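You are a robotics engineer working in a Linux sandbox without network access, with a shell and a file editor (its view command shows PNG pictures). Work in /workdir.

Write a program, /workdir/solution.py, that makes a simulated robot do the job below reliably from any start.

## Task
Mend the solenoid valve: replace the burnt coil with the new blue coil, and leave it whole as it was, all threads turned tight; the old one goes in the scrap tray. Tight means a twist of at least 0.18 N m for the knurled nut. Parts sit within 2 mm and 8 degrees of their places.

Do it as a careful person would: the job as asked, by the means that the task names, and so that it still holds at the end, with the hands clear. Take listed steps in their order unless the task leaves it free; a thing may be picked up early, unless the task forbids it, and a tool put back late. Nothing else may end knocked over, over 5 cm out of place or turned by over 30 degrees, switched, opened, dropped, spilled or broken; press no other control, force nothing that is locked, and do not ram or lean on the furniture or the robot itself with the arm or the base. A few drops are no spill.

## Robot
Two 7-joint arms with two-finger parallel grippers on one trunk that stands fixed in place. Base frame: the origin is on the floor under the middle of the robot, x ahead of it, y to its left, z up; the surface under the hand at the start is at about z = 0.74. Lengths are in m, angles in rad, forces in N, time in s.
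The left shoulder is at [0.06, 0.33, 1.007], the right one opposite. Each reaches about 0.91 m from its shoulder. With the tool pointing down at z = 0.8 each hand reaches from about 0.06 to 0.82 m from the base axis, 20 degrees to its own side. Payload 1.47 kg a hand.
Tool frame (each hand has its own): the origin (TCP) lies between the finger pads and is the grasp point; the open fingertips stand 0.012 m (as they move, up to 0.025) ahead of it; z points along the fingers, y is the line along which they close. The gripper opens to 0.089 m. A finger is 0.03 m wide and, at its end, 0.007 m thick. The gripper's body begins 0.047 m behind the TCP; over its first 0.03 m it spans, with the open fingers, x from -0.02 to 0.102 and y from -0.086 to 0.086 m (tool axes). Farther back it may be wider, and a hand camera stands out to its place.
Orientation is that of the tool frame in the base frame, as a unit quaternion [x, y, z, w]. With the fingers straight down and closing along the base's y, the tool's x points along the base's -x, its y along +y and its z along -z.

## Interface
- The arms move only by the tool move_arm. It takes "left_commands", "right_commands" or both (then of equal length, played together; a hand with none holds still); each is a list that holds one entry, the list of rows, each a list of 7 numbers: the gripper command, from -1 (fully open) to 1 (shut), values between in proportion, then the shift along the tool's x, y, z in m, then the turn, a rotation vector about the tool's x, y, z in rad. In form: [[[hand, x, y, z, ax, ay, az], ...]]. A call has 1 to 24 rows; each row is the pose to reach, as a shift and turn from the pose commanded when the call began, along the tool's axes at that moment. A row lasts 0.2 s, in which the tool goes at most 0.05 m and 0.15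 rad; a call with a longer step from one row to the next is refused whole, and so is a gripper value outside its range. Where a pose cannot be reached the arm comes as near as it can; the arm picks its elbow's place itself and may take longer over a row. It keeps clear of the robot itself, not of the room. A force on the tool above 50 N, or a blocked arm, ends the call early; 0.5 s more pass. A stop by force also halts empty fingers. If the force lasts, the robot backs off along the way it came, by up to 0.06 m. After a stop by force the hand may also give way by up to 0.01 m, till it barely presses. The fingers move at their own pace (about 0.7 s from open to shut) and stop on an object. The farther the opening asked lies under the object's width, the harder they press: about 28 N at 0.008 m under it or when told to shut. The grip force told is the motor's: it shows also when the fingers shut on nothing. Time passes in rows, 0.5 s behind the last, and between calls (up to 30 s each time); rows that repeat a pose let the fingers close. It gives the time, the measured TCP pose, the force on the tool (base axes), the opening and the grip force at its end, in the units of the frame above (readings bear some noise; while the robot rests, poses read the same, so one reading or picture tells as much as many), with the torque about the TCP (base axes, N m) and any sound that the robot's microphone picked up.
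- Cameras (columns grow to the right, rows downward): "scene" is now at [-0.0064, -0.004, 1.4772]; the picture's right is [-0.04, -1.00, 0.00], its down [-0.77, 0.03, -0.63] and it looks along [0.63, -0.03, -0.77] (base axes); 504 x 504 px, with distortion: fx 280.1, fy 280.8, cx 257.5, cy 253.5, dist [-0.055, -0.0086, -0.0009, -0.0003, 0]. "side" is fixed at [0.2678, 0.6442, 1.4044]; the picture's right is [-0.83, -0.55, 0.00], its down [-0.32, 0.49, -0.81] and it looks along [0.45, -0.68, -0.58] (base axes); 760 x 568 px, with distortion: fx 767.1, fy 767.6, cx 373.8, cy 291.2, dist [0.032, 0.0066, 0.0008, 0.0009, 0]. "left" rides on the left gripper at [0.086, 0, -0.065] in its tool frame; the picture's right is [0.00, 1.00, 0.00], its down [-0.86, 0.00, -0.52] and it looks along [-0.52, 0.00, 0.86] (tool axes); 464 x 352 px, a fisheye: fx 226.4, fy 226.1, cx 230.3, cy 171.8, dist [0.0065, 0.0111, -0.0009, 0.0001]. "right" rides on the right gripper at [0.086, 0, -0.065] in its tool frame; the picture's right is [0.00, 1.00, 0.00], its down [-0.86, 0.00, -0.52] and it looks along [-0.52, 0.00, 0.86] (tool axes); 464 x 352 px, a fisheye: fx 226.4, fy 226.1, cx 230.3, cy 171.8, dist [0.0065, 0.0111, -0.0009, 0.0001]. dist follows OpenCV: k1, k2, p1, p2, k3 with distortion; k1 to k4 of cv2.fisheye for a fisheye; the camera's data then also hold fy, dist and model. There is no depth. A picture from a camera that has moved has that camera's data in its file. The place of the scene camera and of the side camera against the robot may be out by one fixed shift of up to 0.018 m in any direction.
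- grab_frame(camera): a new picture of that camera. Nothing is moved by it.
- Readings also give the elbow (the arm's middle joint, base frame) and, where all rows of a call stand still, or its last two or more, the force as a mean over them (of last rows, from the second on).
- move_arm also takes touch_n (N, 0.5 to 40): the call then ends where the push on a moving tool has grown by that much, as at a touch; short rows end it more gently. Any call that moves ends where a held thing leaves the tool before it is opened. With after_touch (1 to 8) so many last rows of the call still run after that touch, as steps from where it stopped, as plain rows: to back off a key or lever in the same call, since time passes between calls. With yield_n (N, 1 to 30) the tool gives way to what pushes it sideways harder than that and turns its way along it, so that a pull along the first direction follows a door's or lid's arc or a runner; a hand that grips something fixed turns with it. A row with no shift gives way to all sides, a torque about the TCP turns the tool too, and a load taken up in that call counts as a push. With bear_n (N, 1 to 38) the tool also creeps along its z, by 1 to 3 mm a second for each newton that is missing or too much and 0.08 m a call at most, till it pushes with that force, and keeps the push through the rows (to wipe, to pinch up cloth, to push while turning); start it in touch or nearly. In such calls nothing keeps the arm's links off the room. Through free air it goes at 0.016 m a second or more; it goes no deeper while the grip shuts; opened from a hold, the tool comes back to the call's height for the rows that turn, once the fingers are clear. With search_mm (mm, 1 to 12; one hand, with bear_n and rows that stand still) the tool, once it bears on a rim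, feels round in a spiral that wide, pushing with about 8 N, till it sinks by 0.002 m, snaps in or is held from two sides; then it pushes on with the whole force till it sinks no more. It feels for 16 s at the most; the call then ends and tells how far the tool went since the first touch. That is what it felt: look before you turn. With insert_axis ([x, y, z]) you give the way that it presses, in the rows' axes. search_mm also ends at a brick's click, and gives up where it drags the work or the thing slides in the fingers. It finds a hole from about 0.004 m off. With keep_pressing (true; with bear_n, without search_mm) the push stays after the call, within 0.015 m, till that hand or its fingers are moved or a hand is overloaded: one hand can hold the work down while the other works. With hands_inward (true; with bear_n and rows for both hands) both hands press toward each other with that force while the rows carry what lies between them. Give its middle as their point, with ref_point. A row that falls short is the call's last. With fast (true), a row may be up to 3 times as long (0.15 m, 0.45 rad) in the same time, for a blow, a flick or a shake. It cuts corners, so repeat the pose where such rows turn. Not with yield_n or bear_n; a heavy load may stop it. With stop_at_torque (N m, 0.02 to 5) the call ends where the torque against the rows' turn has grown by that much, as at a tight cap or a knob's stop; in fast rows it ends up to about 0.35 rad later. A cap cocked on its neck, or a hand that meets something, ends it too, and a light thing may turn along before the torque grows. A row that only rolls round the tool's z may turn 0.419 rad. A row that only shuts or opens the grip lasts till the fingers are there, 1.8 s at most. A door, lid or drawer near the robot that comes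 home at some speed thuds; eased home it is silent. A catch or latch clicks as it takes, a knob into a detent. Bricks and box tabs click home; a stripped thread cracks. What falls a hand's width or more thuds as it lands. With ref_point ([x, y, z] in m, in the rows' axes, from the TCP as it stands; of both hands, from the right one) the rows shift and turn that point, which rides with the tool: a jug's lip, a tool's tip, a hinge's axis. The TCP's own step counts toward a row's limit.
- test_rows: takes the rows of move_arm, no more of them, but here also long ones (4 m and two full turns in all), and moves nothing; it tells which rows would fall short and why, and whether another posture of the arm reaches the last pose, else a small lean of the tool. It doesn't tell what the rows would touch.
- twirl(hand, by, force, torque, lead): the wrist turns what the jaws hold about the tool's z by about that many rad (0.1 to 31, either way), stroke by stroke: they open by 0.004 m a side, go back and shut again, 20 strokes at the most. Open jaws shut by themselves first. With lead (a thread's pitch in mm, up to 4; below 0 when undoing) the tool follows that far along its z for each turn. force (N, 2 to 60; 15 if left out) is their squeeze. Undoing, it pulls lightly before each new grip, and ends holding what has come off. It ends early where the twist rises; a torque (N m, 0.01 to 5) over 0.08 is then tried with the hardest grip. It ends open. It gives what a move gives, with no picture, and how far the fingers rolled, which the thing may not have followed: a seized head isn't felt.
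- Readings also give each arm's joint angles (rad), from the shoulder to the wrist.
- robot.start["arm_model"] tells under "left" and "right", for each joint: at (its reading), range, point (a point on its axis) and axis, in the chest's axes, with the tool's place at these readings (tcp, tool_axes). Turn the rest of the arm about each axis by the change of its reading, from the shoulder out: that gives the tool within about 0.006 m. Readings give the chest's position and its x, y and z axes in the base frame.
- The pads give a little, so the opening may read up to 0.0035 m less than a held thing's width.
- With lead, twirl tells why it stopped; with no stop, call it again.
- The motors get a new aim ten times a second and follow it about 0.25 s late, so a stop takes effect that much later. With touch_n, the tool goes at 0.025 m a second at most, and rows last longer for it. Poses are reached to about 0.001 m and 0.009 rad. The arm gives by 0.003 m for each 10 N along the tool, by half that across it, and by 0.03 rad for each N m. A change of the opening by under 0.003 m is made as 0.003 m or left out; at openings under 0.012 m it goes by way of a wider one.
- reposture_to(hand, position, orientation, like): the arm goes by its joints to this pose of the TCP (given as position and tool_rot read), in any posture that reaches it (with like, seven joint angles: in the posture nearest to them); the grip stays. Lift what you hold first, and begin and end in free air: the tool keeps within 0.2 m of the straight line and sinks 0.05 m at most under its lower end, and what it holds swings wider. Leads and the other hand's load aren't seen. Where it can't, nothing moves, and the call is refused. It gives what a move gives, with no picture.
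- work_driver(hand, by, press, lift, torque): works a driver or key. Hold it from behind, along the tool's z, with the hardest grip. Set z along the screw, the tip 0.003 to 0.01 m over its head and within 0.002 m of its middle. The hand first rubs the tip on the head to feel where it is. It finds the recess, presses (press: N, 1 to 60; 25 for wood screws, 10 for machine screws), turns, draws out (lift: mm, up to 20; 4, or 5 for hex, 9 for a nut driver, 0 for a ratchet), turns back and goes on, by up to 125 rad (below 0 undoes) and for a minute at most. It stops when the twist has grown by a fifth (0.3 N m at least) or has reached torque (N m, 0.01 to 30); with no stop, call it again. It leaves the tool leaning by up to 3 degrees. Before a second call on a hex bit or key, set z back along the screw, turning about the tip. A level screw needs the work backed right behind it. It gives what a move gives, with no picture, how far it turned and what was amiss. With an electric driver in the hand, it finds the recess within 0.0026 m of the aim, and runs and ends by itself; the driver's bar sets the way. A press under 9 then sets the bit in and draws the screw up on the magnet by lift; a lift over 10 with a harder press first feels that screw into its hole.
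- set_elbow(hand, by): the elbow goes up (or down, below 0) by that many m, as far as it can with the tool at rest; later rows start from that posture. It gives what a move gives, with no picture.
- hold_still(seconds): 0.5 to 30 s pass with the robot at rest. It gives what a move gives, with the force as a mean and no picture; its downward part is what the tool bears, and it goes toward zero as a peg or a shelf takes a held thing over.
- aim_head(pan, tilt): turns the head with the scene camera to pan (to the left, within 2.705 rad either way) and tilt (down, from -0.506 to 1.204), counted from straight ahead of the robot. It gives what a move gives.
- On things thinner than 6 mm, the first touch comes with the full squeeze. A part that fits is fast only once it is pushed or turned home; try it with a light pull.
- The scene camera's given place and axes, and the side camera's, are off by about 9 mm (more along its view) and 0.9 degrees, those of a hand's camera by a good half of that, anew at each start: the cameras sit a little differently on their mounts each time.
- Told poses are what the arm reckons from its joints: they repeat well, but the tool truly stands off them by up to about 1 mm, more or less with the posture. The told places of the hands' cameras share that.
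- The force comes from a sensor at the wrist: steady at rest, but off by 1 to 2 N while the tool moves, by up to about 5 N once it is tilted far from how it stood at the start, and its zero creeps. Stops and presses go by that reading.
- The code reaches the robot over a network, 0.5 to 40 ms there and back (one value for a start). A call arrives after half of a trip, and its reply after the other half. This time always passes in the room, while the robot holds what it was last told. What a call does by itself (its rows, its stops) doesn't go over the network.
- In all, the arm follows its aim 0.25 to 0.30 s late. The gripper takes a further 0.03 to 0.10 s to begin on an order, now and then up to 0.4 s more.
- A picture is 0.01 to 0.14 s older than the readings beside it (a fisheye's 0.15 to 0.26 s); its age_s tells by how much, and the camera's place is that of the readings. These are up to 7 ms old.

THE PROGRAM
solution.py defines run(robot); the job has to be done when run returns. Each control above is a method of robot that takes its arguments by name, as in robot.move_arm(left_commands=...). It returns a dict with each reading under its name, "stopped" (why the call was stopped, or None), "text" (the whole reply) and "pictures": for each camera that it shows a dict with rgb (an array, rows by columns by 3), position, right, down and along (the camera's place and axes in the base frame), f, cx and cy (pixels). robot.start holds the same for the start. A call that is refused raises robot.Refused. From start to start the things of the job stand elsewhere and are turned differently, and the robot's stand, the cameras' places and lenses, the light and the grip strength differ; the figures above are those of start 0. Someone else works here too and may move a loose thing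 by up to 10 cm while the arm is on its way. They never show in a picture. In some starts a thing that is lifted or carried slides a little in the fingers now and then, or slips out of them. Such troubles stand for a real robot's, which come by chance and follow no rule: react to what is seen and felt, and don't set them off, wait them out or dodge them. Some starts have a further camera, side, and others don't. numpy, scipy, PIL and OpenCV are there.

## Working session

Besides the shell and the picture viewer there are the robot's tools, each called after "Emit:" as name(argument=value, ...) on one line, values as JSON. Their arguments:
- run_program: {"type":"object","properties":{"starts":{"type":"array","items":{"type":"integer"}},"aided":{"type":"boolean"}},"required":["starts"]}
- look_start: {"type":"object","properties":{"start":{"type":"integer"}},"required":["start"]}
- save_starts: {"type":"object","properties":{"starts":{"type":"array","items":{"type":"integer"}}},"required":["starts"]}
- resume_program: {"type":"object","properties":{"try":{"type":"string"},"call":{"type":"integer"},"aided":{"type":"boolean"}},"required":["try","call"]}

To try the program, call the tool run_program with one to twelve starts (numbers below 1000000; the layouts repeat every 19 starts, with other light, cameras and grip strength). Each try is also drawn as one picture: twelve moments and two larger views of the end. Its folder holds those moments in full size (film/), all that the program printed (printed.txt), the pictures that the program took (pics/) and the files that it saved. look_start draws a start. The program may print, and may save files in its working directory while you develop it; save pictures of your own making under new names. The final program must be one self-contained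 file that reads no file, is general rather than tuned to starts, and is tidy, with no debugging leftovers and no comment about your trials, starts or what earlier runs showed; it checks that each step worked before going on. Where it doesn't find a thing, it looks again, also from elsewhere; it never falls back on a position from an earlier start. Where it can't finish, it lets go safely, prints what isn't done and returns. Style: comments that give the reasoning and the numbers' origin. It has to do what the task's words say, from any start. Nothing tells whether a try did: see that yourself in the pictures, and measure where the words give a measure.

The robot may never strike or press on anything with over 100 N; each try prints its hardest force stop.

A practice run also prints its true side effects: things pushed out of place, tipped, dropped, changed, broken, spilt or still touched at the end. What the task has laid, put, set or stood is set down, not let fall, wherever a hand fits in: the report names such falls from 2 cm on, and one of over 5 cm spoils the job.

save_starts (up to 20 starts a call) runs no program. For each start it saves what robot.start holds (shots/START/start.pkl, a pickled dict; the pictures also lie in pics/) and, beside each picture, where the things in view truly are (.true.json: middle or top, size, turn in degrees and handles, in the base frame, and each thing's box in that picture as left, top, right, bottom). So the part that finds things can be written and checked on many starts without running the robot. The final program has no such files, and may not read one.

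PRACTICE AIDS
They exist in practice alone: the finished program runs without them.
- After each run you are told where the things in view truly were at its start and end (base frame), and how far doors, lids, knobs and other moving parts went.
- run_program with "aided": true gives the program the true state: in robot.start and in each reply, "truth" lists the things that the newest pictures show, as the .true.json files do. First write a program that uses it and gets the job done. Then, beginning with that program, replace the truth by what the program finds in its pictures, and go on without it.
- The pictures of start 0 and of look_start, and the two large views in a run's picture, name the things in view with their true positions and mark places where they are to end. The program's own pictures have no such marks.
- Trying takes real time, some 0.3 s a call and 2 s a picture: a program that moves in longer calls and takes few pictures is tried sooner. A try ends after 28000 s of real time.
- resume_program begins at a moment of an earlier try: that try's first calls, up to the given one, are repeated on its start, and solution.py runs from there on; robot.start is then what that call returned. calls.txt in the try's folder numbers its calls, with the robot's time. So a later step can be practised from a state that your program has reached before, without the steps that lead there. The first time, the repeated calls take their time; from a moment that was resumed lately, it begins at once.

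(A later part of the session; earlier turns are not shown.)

```bash
cd /workdir; sed -n 78,100p src/c_bench.py; cat src/c_job.py
```

```text
    def clearance(self, heights, points, place, yaw, tilt=0.0):
        """How far points that ride with the tool are above the map at a pose."""
        points = place + points @ hand_axes(yaw, tilt).T
        return np.min(points[:, 2] - self.table - heights[cells(points)])

    def airspace(self):
        """A map of the heights that a moving hand keeps: 12 mm beside and 15 mm above all that is
        known, and above a coil anywhere, since someone may have moved one."""
        return np.maximum(ndimage.maximum_filter(self.heights(), 11) + 0.015, NEW_COIL.face + 0.008)

    def travel(self, arm, place, yaw, tilt=0.0):
        """Only one arm is over the bench at a time."""
        for other in self.arms:
            if other is not arm:
                self.park(other)
        self.cross(arm, place, yaw, tilt)

    def cross(self, arm, place, yaw, tilt=0.0):
        """Takes the hand up as far as the way needs, then across and down as soon as it can: the
        lower a part is carried, the less harm a slip does. On the way the fingers point down."""
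        start, end = np.r_[arm.place, arm.yaw, arm.tilt], np.r_[place, arm.unwound(place, yaw), tilt]
        corners, way = [start, np.r_[start[:4], 0], np.r_[end[:4], 0], end], [start]
        for a, b in zip(corners, corners[1:]):


# ---------------------------------------------------------------------------------- handling parts

TILTS = np.arange(-40, 91, 10) * DEGREE
BETWEEN_ARMS = np.array([0.45, 0.0, 0.0])

# A way to take a part: offset is its foot in the tool's axes, opening that of the fingers on the way down.
Grasp = namedtuple('Grasp', 'arm yaw tilt offset width opening')


class Handler(Bench):
    """Takes parts, sets them down, and rights them after a fall."""

    def plain_grasp(self, arm, part, yaw):
        """From straight above. The small parts get less play, for they sit close to others."""
        play = 0.006 if part in (NUT, RING) else 0.012
        return Grasp(arm, yaw, 0.0, (fingertips(part.width) + part.tips) * UP, part.width, part.width + play)

    def has_room(self, heights, grasp, foot):
        """Whether the arm can come down to the grasp, with the part's foot there, and meet nothing."""
        arm, yaw, tilt = grasp[:3]
        place = foot - hand_axes(yaw, tilt) @ grasp.offset
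        return (arm.reaches(place, yaw, tilt) and arm.reaches(place + 0.03 * UP, yaw, tilt)
                and self.clearance(heights, np.vstack([finger_points(grasp.opening), BODY_POINTS]), place, yaw, tilt) > -0.0005)

    def plan(self, thing, arms, goal=None, goal_yaw=None):
        """The best plain grasp of an upright part that also lets it be put at goal, or None."""
        part, heights, own, ways = thing.part, self.heights(thing), self.relief([thing]), []
        for rank, arm in enumerate(arms):
            for yaw in thing.yaw + np.array([-PI / 2, PI / 2]) if part is BRIDGE else ALL_ROUND:
                grasp = self.plain_grasp(arm, part, yaw)
                if self.has_room(np.maximum(heights, own * (part.period > PI)), grasp, thing.foot):
                    cost = 3 * rank + arm.awkwardness(thing.foot, yaw)
                    if goal is not None:
                        cost += self.end_yaw(heights, grasp, thing, goal, goal_yaw)[0]
                    if part is NEW_COIL:  # the camera should see the connector
                        cost += 4 * max(0, abs(wrap(yaw + PI - thing.yaw)) - 1.0)
                    ways.append((cost, grasp))
        return min((way for way in ways if way[0] < np.inf), key=lambda way: way[0], default=(0, None))[1]

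    def end_yaw(self, heights, grasp, thing, goal, goal_yaw=None):
        """The hand's easiest yaw for putting the part at goal, turned to goal_yaw: (awkwardness, yaw)."""
        period = thing.part.period
        yaws = ALL_ROUND if goal_yaw is None or not period else grasp.yaw + goal_yaw - thing.yaw + np.arange(0, 2 * PI, period)
        ways = sorted((grasp.arm.awkwardness(goal, yaw), yaw) for yaw in yaws)
        return next((way for way in ways if self.has_room(heights, grasp._replace(yaw=way[1]), goal)), (np.inf, None))

    def any_grasps(self, thing):
        """All ways to take a part however it lies, each with a cost for a scant or slanting hold."""
        # It may lie on something that is not on the map.
        heights = np.maximum(np.maximum(self.heights(thing), self.relief([thing])), thing.points()[:, 2].min() - self.table)
        up = thing.axes[:, 2]
        for rank, (point, across, width) in enumerate(thing.part.grips):
            if across is None:
                yaws = ALL_ROUND[::2] if abs(up[2]) > 0.9 else direction(up) + np.array([0, PI])
            else:
                line = thing.axes @ across
                yaws = direction(line) + np.array([-PI / 2, PI / 2]) if abs(line[2]) < 0.6 else []
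            for arm, yaw, tilt, depth, aside in product(self.arms, yaws, TILTS, (0.009, 0.005, 0.001), (0, -0.005, 0.005, -0.01, 0.01)):
                offset = [aside, 0, fingertips(width) - depth] - thing.axes @ point @ hand_axes(yaw, tilt)
                for play in (0.016, 0.008):
                    grasp = Grasp(arm, yaw, tilt, offset, width, width + play)
                    if self.has_room(heights, grasp, thing.foot):
                        yield 0.05 * rank + 20 * (abs(aside) - depth - play) + 0.2 * abs(tilt) + 0.05 * arm.awkwardness(thing.foot, yaw), grasp
                        break

    def reach_for(self, thing, grasp):
        """Brings the open fingers round the part, after a last look from just above it."""
        arm, yaw, tilt, part = grasp.arm, grasp.yaw, grasp.tilt, thing.part
        lowest = (finger_points(grasp.opening) - grasp.offset) @ hand_axes(yaw, tilt)[2] + thing.foot[2]
        above = thing.points()[:, 2].max() + 0.010 - lowest.min()
        place = thing.foot - hand_axes(yaw, tilt) @ grasp.offset
        self.travel(arm, arm.within_reach(place + (above + 0.01) * UP, yaw, tilt), yaw, tilt)
        yaw = arm.yaw
        if not thing.lost and (part is NUT or not thing.seated):
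            arm.grip(grasp.opening + 0.02)
            if thing.seated:
                seen = part.measure_height(arm.look(), thing.foot, 0.0)
            else:
                seen = part.measure(arm.look(), thing.foot, thing.yaw, 0.008, self.swing(arm, thing))
            if not seen:
                raise thing.went_astray('is no longer where it was seen')
            yaw += wrap(seen.yaw - thing.yaw) * (part is BRIDGE)
            thing.stand(at_height(thing.foot, seen.foot[2]) if thing.seated else seen.foot, seen.yaw)
        arm.grip(grasp.opening)
        place = thing.foot - hand_axes(yaw, tilt) @ grasp.offset
        arm.settle(place + above * UP, yaw, tilt)
        # The ring is only 5 mm thick, so the fingers feel for what it lies on and rise from there.
        if arm.rise(-above - 0.003 * (part is RING), 3):
            if arm.place[2] > place[2] + 0.004:
                raise thing.went_astray('could not be reached by the fingers')
            place[2] = arm.place[2] + 0.0008
        arm.settle(place, yaw, tilt)

    def swing(self, arm, thing):
        """How far a part's yaw is searched from close by. A finger hides a connector that points aside."""
        hidden = thing.part.period > PI and abs(wrap(arm.yaw + PI - thing.yaw)) > 70 * DEGREE
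        return 0.0 if hidden else 10 * DEGREE

    def pinch(self, arm, thing, width):
        """Shuts the fingers on a part. The pads give, so the opening may read 3.5 mm less than its width."""
        arm.grip(thing.part.shut)
        if not -0.0036 < arm.read('grip_width') - width < 0.002:
            raise thing.went_astray('was missed by the fingers')

    def lift(self, arm):
        """Lifts the held part off the table, or clear of the studs, unless something holds it back."""
        thing = arm.held
        bottom = thing.points()[:, 2].min() - self.table
        near_studs = apart(thing.foot, self.middle) < STEM_GAP / 2 + thing.part.radius
        if arm.rise(max(0.015, near_studs * (STUD_TOP + 0.008 - bottom)), 12):
            arm.held = None
            raise thing.went_astray('does not come free')
        thing.seated = False

    def take(self, thing, grasp):
        arm = grasp.arm
        self.reach_for(thing, grasp)
        self.pinch(arm, thing, grasp.width)
        arm.attach(thing)
        if not (thing.lost or thing.seated):
            # The fingers have pushed it about. While it still stands on the table, its height is known.
            seen = thing.part.measure(arm.look(), thing.foot, thing.yaw, 0.008, self.swing(arm, thing))
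            if seen:
                thing.stand(seen.foot, seen.yaw)
                arm.attach(thing)
        self.lift(arm)

    def let_go(self, arm):
        """Opens, and lifts the fingers 15 mm above the part."""
        thing, arm.held = arm.held, None
        arm.grip(arm.held_width + 0.008)
        arm.rise(thing.points()[:, 2].max() + 0.015 - arm.place[2] - (finger_points(arm.opening) @ arm.axes[2]).min(), 8)

    def set_down(self, arm, spot, yaw, tilt=0.0):
        """Lowers the held part over a spot until it touches, and lets go if that is at the spot's height."""
        thing = arm.held
        load = (arm.offset + thing.part.points @ arm.turn.T) @ hand_axes(yaw, tilt).T
        place = spot - at_height(load.mean(0), load[:, 2].min())
        self.travel(arm, arm.within_reach(place + 0.04 * UP, yaw, tilt), yaw, tilt)
        if not arm.move(place - 0.01 * UP, touch_n=3) or arm.place[2] > place[2] + 0.011:  # it may have slid by that much
            arm.rise(0.03, 8)
            return False
        self.let_go(arm)
        thing.foot = thing.foot - (thing.points()[:, 2].min() - spot[2]) * UP
        return True

    def put_aside(self, arm, near=None, tilt=0.0):
        """Sets the held part down on a bare spot with room for the hand round it: the nearest to a
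        given place, or else the nearest to the valve on the arm's side."""
        thing = arm.held
        wanted = self.middle - 0.17 * heading(arm.bearing(self.middle)) if near is None else near
        load = (arm.offset + thing.part.points @ arm.turn.T) @ hand_axes(0, tilt).T
        hand = BODY_POINTS @ hand_axes(0, tilt).T - at_height(load.mean(0), load[:, 2].min())  # from the spot, at yaw 0
        for _ in range(4):
            heights = self.heights()
            room, room_for_hand = (CELL * ndimage.distance_transform_edt(free) for free in (self.bare & (heights == 0), heights < 0.06))
            stretch = arm.stretch(GRID + (self.table + 0.03) * UP)
            usable = (room > thing.part.radius + 0.04) & (room_for_hand > 0.125) & (NEAREST + 0.04 < stretch) & (stretch < REACH - 0.06)
            spots = sorted(GRID[::4, ::4][usable[::4, ::4]] + self.table * UP, key=lambda spot: apart(spot, wanted))
            rolls = (PI / 2, 3 * PI / 2) if tilt else (np.clip(arm.roll(wanted, arm.yaw), PI / 2, 3 * PI / 2),)
            ways = ((spot, arm.bearing(spot) + roll) for spot in spots for roll in sorted(rolls, key=lambda roll: abs(roll - arm.roll(spot, arm.yaw))))
            way = next(((spot, yaw) for spot, yaw in ways if arm.reaches(spot + 0.05 * UP, yaw, tilt)
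                        and np.all(hand[:, 2] > heights[cells(spot + hand @ spin(yaw).T)] + 0.005)), None)
            if not way:
                break
            if self.set_down(arm, *way, tilt):
                return
            self.bare[footprint(way[0], 0, (0.03, 0.03))] = False
        raise Stuck(f'no place was found to set the {thing.name} down')

    def shift(self, thing):
        """Takes a part however it lies and sets it down between the arms, as upright as one tilt of
        the hand makes it. Near the table that is a quarter turn, so an upturned nut or coil needs two."""
        ups, corners, ways = np.array([hand_axes(0, tilt)[2] for tilt in TILTS]), np.vstack(thing.part.solids), []
        for cost, grasp in self.any_grasps(thing):
            turn = hand_axes(grasp.yaw, grasp.tilt).T @ thing.axes
            bottom, fingers, body = ((points @ ups.T).min(0) for points in (grasp.offset + corners @ turn.T, finger_points(grasp.width), BODY_POINTS))
            lean = np.arccos(np.clip(ups @ turn[:, 2], -1, 1))
            costs = cost + 3 * np.maximum(lean, 5 * DEGREE) + 0.2 * np.abs(TILTS) + 100 * np.maximum(bottom - fingers, 0)
            costs[(fingers < bottom - 0.004) | (body < bottom + 0.012)] = np.inf
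            ways.append((costs.min(), grasp, TILTS[costs.argmin()]))
        cost, grasp, tilt = min(ways, key=lambda way: way[0], default=(np.inf, None, None))
        if cost == np.inf:
            raise thing.went_astray('lies where no hand can take it')
        was_upright = thing.upright
        self.take(thing, grasp)
        self.put_aside(grasp.arm, BETWEEN_ARMS, tilt)
        self.park(grasp.arm)  # tilting has moved its elbow
        thing.lost = not was_upright
        if was_upright:
            thing.stand(at_height(thing.foot, self.table), thing.yaw)

    def check_seat(self, arm, thing):
        """Looks whether the part sits on its seat (a nut: anywhere on its stud), and notes that."""
        seat, yaw = self.seat(arm, thing)
        shot = arm.look()
        if thing.part is NUT:
            seen = NUT.measure_height(shot, at_height(seat, thing.foot[2]), yaw)
        else:
            seen = thing.part.measure(shot, seat, yaw, 0.008)
        thing.seated = bool(seen) and apart(seen.foot, seat) < (0.0013 if thing.part is RING else 0.002)
        if thing.seated:
            thing.stand(at_height(seat, seen.foot[2]), yaw)
            thing.lost = False
        return thing.seated

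    def recover(self, thing):
        """Sees to it that a lost part stands on the table again, unless it is where it belongs."""
        for _ in range(6):
            self.search(thing)
            arm = self.nearest(thing.foot)
            if thing is self.old_coil and self.in_tray(thing):
                thing.lost = False
            elif thing.upright and thing.foot[2] < self.table + 0.005:
                thing.stand(at_height(thing.foot, self.table), thing.yaw)
                thing.lost = False
            elif not (thing.upright and apart(thing.foot, self.seat(arm, thing)[0]) < 0.005 and self.check_seat(arm, thing)):
                self.shift(thing)
            if not thing.lost:
                return
        raise Stuck(f'the {thing.name} could not be stood upright')

    def fetch(self, thing, arms, goal=None, goal_yaw=None):
        """Takes an upright part with one of these arms so that it can be put at goal.

        What none of them reaches both here and there is first stood between the two arms.
        """
        for _ in range(3):
            if not thing.seated:
                self.locate(thing, arms[0] if arms[0].stretch(thing.foot + 0.1 * UP) < REACH else self.nearest(thing.foot))
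            grasp = self.plan(thing, arms, goal, goal_yaw)
            if grasp:
                self.take(thing, grasp)
                return grasp._replace(yaw=grasp.arm.yaw)
            self.shift(thing)
        raise Stuck(f'the {thing.name} is out of reach')


# ---------------------------------------------------------------------------------- the job

STROKE = 80 * DEGREE  # the fingers' swing about a nut; farther round they would meet the bridge's handle
TWIST, LEAST_TWIST = 0.26, 0.22  # N m: the task's 0.18, with a margin for the sensor's scatter
TRIES = 12


class Job(Handler):
    """The work on the valve."""

    def worker(self, thing):
        """The arm for a part's seat: the nearer one to the valve, if it reaches."""
        place = at_height(self.seat(self.arms[0], thing)[0], self.table + STUD_TOP + 0.055)
        return self.arms[0] if self.arms[0].stretch(place) <= REACH else self.nearest(place)

    def bring(self, arm, foot, yaw):
        """Brings the held part's foot to a place just over the studs, with the hand at that yaw."""
        thing = arm.held
        self.travel(arm, foot + 0.01 * UP - hand_axes(yaw) @ arm.offset, yaw)
        seen = thing.part.measure_height(arm.look(), thing.foot, thing.yaw)
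        if seen and abs(seen.foot[2] - thing.foot[2]) > 0.0015:  # it has slid down in the fingers
            thing.foot = at_height(thing.foot, seen.foot[2])
            arm.attach(thing)
        arm.settle(foot - hand_axes(yaw) @ arm.offset, arm.yaw)

    def turn_held(self, arm, by, rows, **options):
        """Turns the held part about its own axis, wherever that is in the fingers."""
        foot = arm.held.foot
        return arm.play([(arm.opening, foot - hand_axes(yaw) @ arm.offset, yaw, 0.0) for yaw in np.linspace(arm.yaw, arm.yaw + by, rows + 1)[1:]],
                        **options)

    def find_slot(self, arm, seat):
        """The coil's connector has to go between two lugs, 8 mm high, with 1.5 degrees of play each way.
        It is swung to and fro on them, bearing lightly, until it sinks."""
        for way in np.repeat([1, -1, 1], [5, 15, 20]):
            if arm.held.foot[2] < seat[2] + 0.005:
                return
            self.turn_held(arm, way * 1.25 * DEGREE, 3, bear_n=4)

    def fit(self, arm, seat, yaw):
        """Lowers the held part over the studs to its seat. Where it sticks, the hand presses and gives way."""
        thing = arm.held
        self.bring(arm, at_height(seat, self.table + STUD_TOP + 0.005), yaw)
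        for _ in range(4):
            arm.rise(seat[2] - 0.005 - thing.foot[2], 5)
            if thing.foot[2] > seat[2] + 0.001:
                arm.move(arm.place, rest=7, bear_n=8, yield_n=1)
            if thing.foot[2] < seat[2] + 0.0025:
                return
            if thing.part is NEW_COIL and thing.foot[2] < seat[2] + 0.012:
                self.find_slot(arm, seat)
            else:
                arm.move(arm.place, rest=1, bear_n=8, search_mm=4)
        self.lift(arm)
        raise Mishap(f'the {thing.name} does not go onto the stem')

    # ------------------------------------------------------------------------------ threads

    def reach_for_nut(self, nut):
        """Brings the open fingers round a nut that is on its stud; returns the arm."""
        arm = self.worker(nut)
        nut.foot = at_height(self.seat(arm, nut)[0], nut.foot[2])
        self.reach_for(nut, self.plain_grasp(arm, NUT, self.nut_yaw(arm)))
        return arm

    def stroke(self, arm, nut, turn, **options):
        """Opens, swings back, grips the nut and turns it, following its thread. Returns the force
        before the grip, and whether the twist ended the turn."""
        def rows(opening, start, end, count):
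            return [(opening, step[:3], step[3], 0.0) for step in np.linspace(start, end, count + 1)[1:]]

        grasp = self.plain_grasp(arm, NUT, self.nut_yaw(arm) - turn / 2)
        here, back = (np.r_[nut.foot + grasp.offset, yaw] for yaw in (arm.yaw, grasp.yaw))
        arm.play(rows(arm.opening, here, here, 1) + rows(grasp.opening, here, here, 1) + rows(grasp.opening, here, back, 4))
        force = arm.read('ft_force')
        self.pinch(arm, nut, NUT.width)
        stopped = arm.play(rows(arm.opening, back, back + [0, 0, PITCH * turn / (2 * PI), turn], 10 if options else 4), **options)
        nut.foot = nut.foot + PITCH * (arm.yaw - grasp.yaw) / (2 * PI) * UP
        return force, stopped

    def comes_off(self, arm, force):
        """Pulls 3 mm on a gripped nut: a thread answers with 5 to 8 N, a free nut with under 1 N."""
        arm.move(arm.place + 0.003 * UP, rest=2)
        return np.linalg.norm(arm.read('ft_force') - force) < 2.5

    def remove_nut(self, nut):
        if nut.seated:
            arm = self.reach_for_nut(nut)
            # Its six turns take 27 strokes.
            if not any(self.comes_off(arm, self.stroke(arm, nut, STROKE)[0]) for _ in range(45)):
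                raise Stuck('a nut does not come off')
            nut.foot = nut.foot + 0.003 * UP
            self.pinch(arm, nut, NUT.width)
            arm.attach(nut)
            self.lift(arm)
            self.put_aside(arm)

    def start_nut(self, nut):
        """Presses a nut on its stud, turns it, and lets go only once a pull shows that the thread has caught.

        It catches from about 2 mm off, so further tries are made that far to each side.
        """
        arm = self.worker(nut)
        top, yaw = at_height(self.seat(arm, nut)[0], self.table + STUD_TOP), self.nut_yaw(arm) + STROKE / 2
        self.fetch(nut, [arm], top + 0.01 * UP)
        for aside in 0.0015 * np.array([(0, 0, 0), (0, 0, 0), (1, 0, 0), (-1, 0, 0), (0, 1, 0), (0, -1, 0)]):
            self.bring(arm, top + aside + 0.004 * UP, yaw)
            force = arm.read('ft_force')
            arm.rise(-0.012, 5)
            arm.move(arm.place - 0.001 * UP)
            self.turn_held(arm, -STROKE, 12, stop_at_torque=0.2)
            if not self.comes_off(arm, force):
                arm.move(arm.place - 0.002 * UP)
                self.let_go(arm)
                nut.foot, nut.seated = top - 0.001 * UP, True
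                return
        raise Mishap('the nut does not catch its thread')

    def install_nut(self, nut):
        """Turns a nut down its stud until it meets the bridge."""
        if not nut.seated:
            self.start_nut(nut)
        arm = self.reach_for_nut(nut)
        for _ in range(40):
            if self.stroke(arm, nut, -STROKE, stop_at_torque=0.1)[1] and nut.foot[2] < self.table + NUT_SEAT + 0.0025:
                nut.foot[2] = self.table + NUT_SEAT
                return self.open_and_rise(arm)
        raise nut.went_astray('does not come down on the bridge')

    def tighten(self, nut):
        """Turns a seated nut in steps of 0.03 rad, each of which adds some 0.03 N m, until it is tight.

        The knurl makes the twist chatter by 0.03 N m, so three readings in a row are averaged.
        Where the pads slip first, the nut is gripped anew, and then less is accepted.
        """
        arm = self.reach_for_nut(nut)
        place, middle, free = arm.place, self.nut_yaw(arm), arm.opening
        for grips, enough in enumerate(np.linspace(TWIST, LEAST_TWIST, 4)):
            arm.move(place, middle + STROKE / 2 - 0.06 * grips, rest=1)  # a new grip meets other teeth
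            zero, felt = arm.read('ft_torque')[2], [0.0, 0.0, 0.0]
            self.pinch(arm, nut, NUT.width)
            while np.mean(felt[-3:]) < enough and arm.yaw > middle - STROKE / 2:
                arm.move(place, arm.yaw - 0.03)
                felt.append(arm.read('ft_torque')[2] - zero)
            arm.grip(free)
            if np.mean(felt[-3:]) >= enough:
                arm.move(place, middle)
                return self.open_and_rise(arm)
        raise Mishap('the nut does not get tight')

    # ------------------------------------------------------------------------------ the other steps

    def find_new_coil(self):
        """Finds it before anything is taken apart."""
        if self.new_coil not in self.things:
            places = next(filter(None, (self.candidates(self.new_coil, shot) for shot in self.sweep())), None)
            if not places:
                raise Stuck('the new coil was not found')
            self.new_coil.foot = places[0]
            self.things.append(self.new_coil)
        self.locate(self.new_coil, self.nearest(self.new_coil.foot))

    def take_off(self, thing, arms, goal=None):
        """As fetch, for a part that may still be on the valve; each arm has its own idea of where that is."""
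        if thing.seated:
            grasp = self.plan(thing, arms, goal) or self.plan(thing, self.arms)
            if grasp:
                thing.stand(*self.seat(grasp.arm, thing))
        return self.fetch(thing, arms, goal)

    def remove(self, thing):
        if thing.seated:
            self.put_aside(self.take_off(thing, [self.worker(thing)]).arm)

    def scrap(self):
        coil = self.old_coil
        if not self.in_tray(coil):
            floor = at_height(self.tray[0], self.table + TRAY_FLOOR)
            grasp = self.take_off(coil, self.arms, floor)
            done = self.set_down(grasp.arm, floor, self.end_yaw(self.heights(), grasp, coil, floor)[1])
            if not done:
                self.put_aside(grasp.arm)
            self.find_tray(grasp.arm)
            if not self.in_tray(coil):
                raise Mishap('the scrap tray is no longer where it was seen')

    def install(self, thing):
        if not thing.seated:
            arm = self.worker(thing)
            seat, yaw = self.seat(arm, thing)
            grasp = self.fetch(thing, [arm], seat, yaw)
            _, hand_yaw = self.end_yaw(self.heights(), grasp, thing, seat, yaw)
            if hand_yaw is None:
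                raise Mishap(f'the {thing.name} has turned in the fingers')
            self.fit(arm, seat, hand_yaw)
            self.let_go(arm)
            arm.grip(arm.opening + 0.02)
            if not self.check_seat(arm, thing):
                raise thing.went_astray('does not sit right')

    def open_and_rise(self, arm):
        arm.grip(min(arm.read('grip_width') + 0.006, WIDEST))
        arm.rise(0.04, 8)

    def back_off(self):
        """Sets down what is held, and raises an empty hand."""
        for arm in self.arms:
            if arm.held:
                thing = arm.held
                self.put_aside(arm)
                thing.lost = True  # it may have turned in the fingers
            elif not arm.parked:
                self.open_and_rise(arm)

    def attempt(self, step):
        """Does a step. After a mishap, all is first brought back to a known state."""
        for tries in range(TRIES):
            try:
                if tries:
                    self.back_off()
                for arm in self.arms:
                    if abs(arm.read('joint angles')[2]) > 0.45 and self.things:  # the elbow drifts out of the arm's plane
                        self.park(arm)
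                for thing in self.things:
                    if thing.lost:
                        self.recover(thing)
                return step()
            except Mishap as mishap:
                print(f'Trying again: {mishap}.')
                reason = mishap
        raise Stuck(reason)

    def steps(self):
        """What is to be done, in order. The parts are only known once the first step is done."""
        return [('find the valve', self.survey),
                ('find the scrap tray', self.find_tray),
                ('find the new coil', self.find_new_coil),
                ('take off the first nut', lambda: self.remove_nut(self.nuts[0])),
                ('take off the second nut', lambda: self.remove_nut(self.nuts[1])),
                ('take off the bridge', lambda: self.remove(self.bridge)),
                ('take off the seal ring', lambda: self.remove(self.ring)),
                ('put the burnt coil in the scrap tray', self.scrap),
                ('fit the new coil', lambda: self.install(self.new_coil)),
                ('fit the seal ring', lambda: self.install(self.ring)),
                ('fit the bridge', lambda: self.install(self.bridge)),
                ('screw on the first nut', lambda: self.install_nut(self.nuts[0])),
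                ('screw on the second nut', lambda: self.install_nut(self.nuts[1])),
                ('tighten the first nut', lambda: self.tighten(self.nuts[0])),
                ('tighten the second nut', lambda: self.tighten(self.nuts[1]))]


def run(robot):
    job = Job(robot)
    steps = job.steps()
    try:
        while steps:
            job.attempt(steps[0][1])
            steps.pop(0)
        print('The valve is mended.')
    except (Stuck, robot.Refused) as reason:
        print(f'Stopped, because {reason}. Not done: {"; ".join(words for words, _ in steps)}.')
    try:
        job.back_off()
        for arm in job.arms:
            job.park(arm)
    except (Mishap, Stuck, robot.Refused) as reason:
        print(f'The hands could not be cleared: {reason}.')
```

```bash
cd /workdir; cat src/d_dev.py; cat dev/drops.py dev/lg.sh dev/ed.py dev/pv.py dev/ptest.py
```

```text
# ===== development logging (not part of the final program)
import functools, pickle, traceback, time
_F = open('dev.txt', 'w', buffering=1)
_state = dict(depth=0, truth={}, n=0, clock=0)
np.set_printoptions(precision=4, suppress=True, linewidth=250)
_KEY = {'nut': 'knurled nut', 'bridge': 'clamp bridge', 'seal ring': 'ring', 'burnt coil': 'burnt coil', 'new coil': 'blue coil'}
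def _s(x):
    if isinstance(x, Arm): return x.side[0].upper()
    if isinstance(x, Thing): return x.name
    if isinstance(x, (Shot, dict)): return type(x).__name__
    if isinstance(x, (list, tuple)): return '(' + ' '.join(map(_s, x[:6])) + ')'
    if isinstance(x, np.ndarray): return str(x.ravel()[:6])
    if isinstance(x, (float, np.floating)): return '%.4f' % x
    if callable(x): return 'fn'
    return str(x)
def _log(*a): print(' ' * _state['depth'] + ' '.join(map(str, a)), file=_F)
def _trace(cls, name, after=None):
    f = getattr(cls, name)
    @functools.wraps(f)
    def g(self, *a, **k):
        _log(f"[{_state['n']} t{_state['clock']:.0f}]", name, *map(_s, a), *[f'{x}={_s(y)}' for x, y in k.items()])
        _state['depth'] += 1
        try:
            r = f(self, *a, **k)
            if r is not None or after: _log('->', _s(r) if r is not None else '', after(self, *a) if after else '')
            return r
        except (Mishap, Stuck) as e:
            if not hasattr(e, 'told'): _log('!!', type(e).__name__, e); e.told = 1
            raise
        finally: _state['depth'] -= 1
    setattr(cls, name, g)
def _true(thing):
    c = [x for x in _state['truth'] or [] if _KEY[thing.name] in x['name']]
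    if not c: return None
    x = min(c, key=lambda x: np.linalg.norm(np.array(x['centre']) - thing.points().mean(0)))
    coil = 'coil' in thing.name
    yaw = np.radians(x['yaw'] - 90 * coil)
    return np.array(x['centre']) - thing.part.points[:, 2].max() / 2 * UP - coil * 0.0065 * heading(yaw), yaw, x.get('tilt'), x['centre']
def _err(thing):
    t = _true(thing)
    me = f'{thing.name} {thing.foot} yaw {thing.yaw / DEGREE:.0f} lean {np.degrees(np.arccos(np.clip(thing.axes[2, 2], -1, 1))):.0f}'
    return me + (f' ERR {np.round((thing.foot - t[0]) * 1000, 1)} dyaw {wrap(thing.yaw - t[1]) / DEGREE:.0f} TRUE {t[3]} tilt {t[2]}' if t else ' no truth')
for _n in 'survey learn_camera find_tray find_new_coil fetch take put_aside set_down fit remove_nut start_nut tighten remove scrap install install_nut back_off plan overview reach_for shift recover blobs find_slot'.split():
    _trace(Job, _n)
_trace(Job, 'feel_height', lambda j, a: j.table)
_trace(Job, 'map_valve', lambda j, *a: (j.ring.shares, j.facing, [(a.side, a.stems[:, :2].ravel()) for a in j.arms]))
_trace(Job, 'locate', lambda j, t, *a: _err(t))
_trace(Job, 'search', lambda j, t, *a: 'FOUND ' + _err(t))
_trace(Job, 'check_seat', lambda j, a, t: 'SEAT ' + _err(t))
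_trace(Arm, 'rise', lambda a, *r: f"{a.read('position')} F {a.read('ft_force')} q2 {a.read('joint angles')[2]}")
_look = Arm.look
def _l(self):
    r = _look(self)
    if self.held and (t := _true(self.held)):
        _log(f"HELD {self.held.name} {np.round(self.offset * 1000, 1)} TRUE {np.round((t[0] - self.place) @ self.axes * 1000, 1)} dyaw {wrap(self.held.yaw - t[1]) / DEGREE:.0f} tilt {t[2]}")
    return r
Arm.look = _l
_attach = Arm.attach
def _at(self, thing):
    _attach(self, thing); _log(f"ATTACH {thing.name} {np.round(self.offset * 1000, 1)} yaw {thing.yaw / DEGREE:.0f} w {self.held_width} f {self.read('finger_force')}")
Arm.attach = _at
_refine, _search, _find_pose = Part.refine, Part.search, Part.find_pose
def _r(self, *a):
    r = _refine(self, *a); _state['q'] = r[0]; return r
def _se(self, *a):
    r = _search(self, *a); _state['s'] = r[0]; return r
_poses, _shots = [], []
def _pack(shot): return dict(lens=shot.lens, gain=(shot.rgb.sum((0, 1)) / shot.lens['rgb'].sum((0, 1))), position=shot.position, axes=shot.axes)
def _fp(self, shots, middle):
    t = time.time(); r = _find_pose(self, shots, middle)
    _log('pose', self.colour, 'pic', _state.get('pic'), middle, '-> %.2f' % r[0], r[1], 'up', r[2][:, 2], '%.1fs' % (time.time() - t))
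    _poses.append(dict(colour=self.colour, n=_state.get('pic'), shots=list(map(_pack, shots)), middle=middle, result=r, truth=_state['truth']))
    return r
Part.refine, Part.search, Part.find_pose = _r, _se, _fp
_measure = Part.measure
def _m(self, shot, *a, **k):
    r = _measure(self, shot, *a, **k)
    if _state.get('cal') is None:
        _log('m', self.colour + '*' * (self is UPTURNED_NUT), 'pic', _state.get('pic'), 'at', a[0], '-> %.2f %.2f' % (_state['s'], _state['q']), r and (f'{np.round((r.foot - a[0])[:2] * 1000, 1)} {wrap(r.yaw - a[1]) / DEGREE:.0f}'))
        _shots.append(dict(_pack(shot), colour=self.colour, n=_state.get('pic'), args=a, result=r and tuple(r[:2]), truth=_state['truth'], by=[f.name for f in traceback.extract_stack() if f.name not in ('g', '_m', '<genexpr>')][-2:]))
    return r
Part.measure = _m
_cal = Arm.calibrate
def _c(self, *a):
    _state['cal'] = 1
    r = _cal(self, *a); _state['cal'] = None
    _log('cal', len(a[0]), r); return r
Arm.calibrate = _c
class _Proxy:
    def __init__(s, robot): s._r = robot; s.start = robot.start; s.Refused = robot.Refused
    def __getattr__(s, name):
        def call(**k):
            _state['n'] += 1
            try: r = getattr(s._r, name)(**k)
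            except s.Refused as e:
                _log('REFUSED', name, e); raise
            _state['clock'] = r.get('clock', _state['clock'])
            if name == 'grab_frame': _state['truth'] = r.get('truth'); _state['pic'] = _state['n']
            side = 'left' if 'left_commands' in k else 'right'
            if r.get('stopped') and 'changed by as much' not in r['stopped']: _log('STOP', _state['n'], r['stopped'][:110], r.get(side + '_position'))
            if 'yield_n' in k or 'search_mm' in k: _log('SEARCH' if 'search_mm' in k else 'PRESS', _state['n'], r[side + '_position'], r[side + '_ft_force'])
            for line in r.get('text', '').split('\n'):
                if any(w in line for w in ('sound', 'heard', 'thud', 'crack', 'click', 'short')): _log('TEXT', _state['n'], line[:160])
            if name == 'move_arm' and any(f.name == 'tighten' for f in traceback.extract_stack()):
                print(_state['n'], r[side + '_joint angles'][6], r[side + '_ft_torque'][2], r[side + '_grip_width'], r[side + '_finger_force'], file=_T)
            return r
        return call
_T = open('torque.txt', 'w', buffering=1)
_attempt = Job.attempt
def _a(self, step):
    robot = self.robot
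    _state['step'] = _state.get('step', -1) + 1
    if hasattr(self, 'new_coil') and not any(a.held for a in self.arms):
        def plain(o):
            if isinstance(o, (Arm, Thing)): return (type(o).__name__, id(o), {k: plain(v) for k, v in o.__dict__.items() if k not in ('reading', 'robot')})
            if isinstance(o, Part): return ('Part', [k for k, v in globals().items() if v is o][0])
            if isinstance(o, list): return [plain(x) for x in o]
            if isinstance(o, np.ndarray) and o.size > 1000 and o.dtype == float: return o.astype(np.float16)
            return o
        pickle.dump(dict(step=_state['step'], state={k: plain(v) for k, v in self.__dict__.items() if k != 'robot'}), open(f"state_{_state['n']}.pkl", 'wb'))
    _log('STEP', _state['step'], 'at call', _state['n'])
    return _attempt(self, step)
Job.attempt = _a
def _load(path):
    saved, made = pickle.load(open(path, 'rb')), {}
    def full(o):
        if isinstance(o, list): return [full(x) for x in o]
        if isinstance(o, np.ndarray) and o.dtype == np.float16: return o.astype(float)
        if isinstance(o, tuple) and isinstance(o[0], str):
            if o[0] == 'Part': return globals()[o[1]]
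            if o[1] not in made:
                made[o[1]] = x = object.__new__(globals()[o[0]]); x.__dict__.update({k: full(v) for k, v in o[2].items()})
            return made[o[1]]
        return o
    return saved['step'], {k: full(v) for k, v in saved['state'].items()}
def _resume(path, last=99, extra=None):
    step, state = _load(path)
    def init(self, robot):
        self.__dict__.update(state)
        self.robot = robot
        reading = robot.hold_still(seconds=0.5)
        for a in self.arms: a.robot, a.reading = robot, reading; a.rebase()
    Job.__init__ = init
    steps = Job.steps
    Job.steps = lambda self: (extra(self) if extra else []) + steps(self)[step:last + 1]
    _state['step'] = step - 1
_tighten = Job.tighten
def _t(self, nut):
    def ny():
        self.robot.grab_frame(camera='scene'); t = _true(nut); return t and t[1] / DEGREE
    a = ny(); _tighten(self, nut); b = ny()
    _log('TIGHT turned', a is not None and b is not None and round(wrap((a - b) * DEGREE) / DEGREE))
Job.tighten = _t
_run = run
def run(robot):
    try: _run(_Proxy(robot))
    except Exception:
        _log(traceback.format_exc()); raise
    finally:
        pickle.dump(_shots, open('shots.pkl', 'wb')); pickle.dump(_poses, open('poses.pkl', 'wb'))

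# dev only: lets the carried part fall now and then, to practise the recovery
_P = 0.3
_rng = np.random.default_rng()
_play = Arm.play
def _dplay(self, poses, **options):
    names = [f.name for f in traceback.extract_stack()]
    if self.held and 'cross' in names and len(poses) > 2 and _rng.random() < (_P / 2 if 'recover' in names else _P):
        k = int(_rng.integers(0, len(poses) - 1))
        thing, self.held = self.held, None
        _log('DROP', thing.name, 'row', k, 'of', len(poses), poses[k][1])
        _play(self, poses[:k] + [(self.held_width + 0.02, *p[1:]) for p in poses[k:k + 3]])
        thing.foot, thing.axes = self.place + self.axes @ self.offset, self.axes @ self.turn
        raise thing.went_astray('was dropped for practice')
    return _play(self, poses, **options)
Arm.play = _dplay
#!/bin/bash
# compact view of a dev log
f=$1; shift
grep -v -e ' cal ' -e '\] plan' -e '\] lift' -e 'force on the tool changed' -e '\] let_go' -e '-> Shot' -e '\] take' -e '-> True $' -e '-> ((dict' -e '-> [LR] $' $f | sed -e 's/  */ /g' -e 's/\b0\.\([0-9]\)/.\1/g' -e 's/^ //' | awk '/^->/{printf " %s",$0; next} {printf "\n%s",$0}' | cut -c1-${W:-230}
A,B,C,J,D='/workdir/src/a_vision.py','/workdir/src/b_motion.py','/workdir/src/c_bench.py','/workdir/src/c_job.py','/workdir/src/d_dev.py'
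def sub(p, a, b):
    s=open(p).read(); assert s.count(a)==1, (s.count(a), a)
    open(p,'w').write(s.replace(a,b))
def between(p, a, z, b):
    s=open(p).read(); assert s.count(a)==1, (s.count(a), a)
    i=s.index(a); j=s.index(z,i+len(a))
    open(p,'w').write(s[:i]+b+s[j:])
import sys,pickle,glob; sys.path.insert(0,'/workdir/src'); sys.path.insert(0,'/workdir/dev')
from a_vision import *; from sheet import sheet
from ov import shot, PARTS
def tiles(e,res=None,size=220):
    part=PARTS[e['colour']]; _,foot,axes=res or e['result']; out=[]
    for s in e['shots']:
        sh=shot(s); mid=foot+axes@part.middle; c=sh.pixels(mid); h=sh.lens['f']*(part.radius+.012)/np.linalg.norm(mid-sh.position)
        k=size/(2*h); M=np.array([[k,0,size/2-k*c[0]],[0,k,size/2-k*c[1]]])
        rgb=cv2.warpAffine(sh.rgb,M,(size,size),flags=cv2.INTER_CUBIC); im=np.clip(rgb*1.5,0,255).astype(np.uint8)
        cv2.drawContours(im,cv2.findContours(matches(np.maximum(rgb,0),part.colour).astype(np.uint8),cv2.RETR_LIST,cv2.CHAIN_APPROX_NONE)[0],-1,(255,0,255),1)
        for so in part.solids: cv2.polylines(im,[cv2.convexHull(np.int32(sh.pixels(foot+so@axes.T)*k+M[:,2]))],True,(255,255,255),1)
        out.append(im)
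    return out
if __name__=='__main__':
    T,L=[],[]
    for a in sys.argv[1:]:
        d,*ns=a.split(':')
        for e in pickle.load(open(d+'/poses.pkl','rb')):
            if not ns or str(e['n']) in ns: t=tiles(e); T+=t; L+=[e['n']]*len(t)
    sheet(T,8,'/tmp/s1.png',labels=L)
import sys,pickle,glob,time; sys.path.insert(0,'/workdir/src'); sys.path.insert(0,'/workdir/dev')
from a_vision import *
from ov import shot, PARTS
KEY={'brass':'knurled nut','green':'ring','red':'clamp bridge','blue':'blue coil','brown':'burnt coil'}
for d in sys.argv[1:]:
    for e in pickle.load(open(d+'/poses.pkl','rb')):
        part=PARTS[e['colour']]; t0=time.time()
        o,foot,axes=part.find_pose([shot(s) for s in e['shots']],e['middle'])
        c=foot+axes@(np.ptp(part.points,axis=0)/2+part.points.min(0))
        T=[x for x in e['truth'] if KEY[e['colour']] in x['name']]
        t=T and min(T,key=lambda x:np.linalg.norm(x['centre']-c))
        print(d[5:],e['n'],e['colour'],'%.2f'%o,'lean %.0f'%np.degrees(np.arccos(np.clip(axes[2,2],-1,1))),'low %.1f'%(1000*((foot+part.points@axes.T)[:,2].min()-.74)),t and ('err',np.round((c-t['centre'])*1000,1).tolist(),'tilt',t['tilt']),'%.1fs'%(time.time()-t0))
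```

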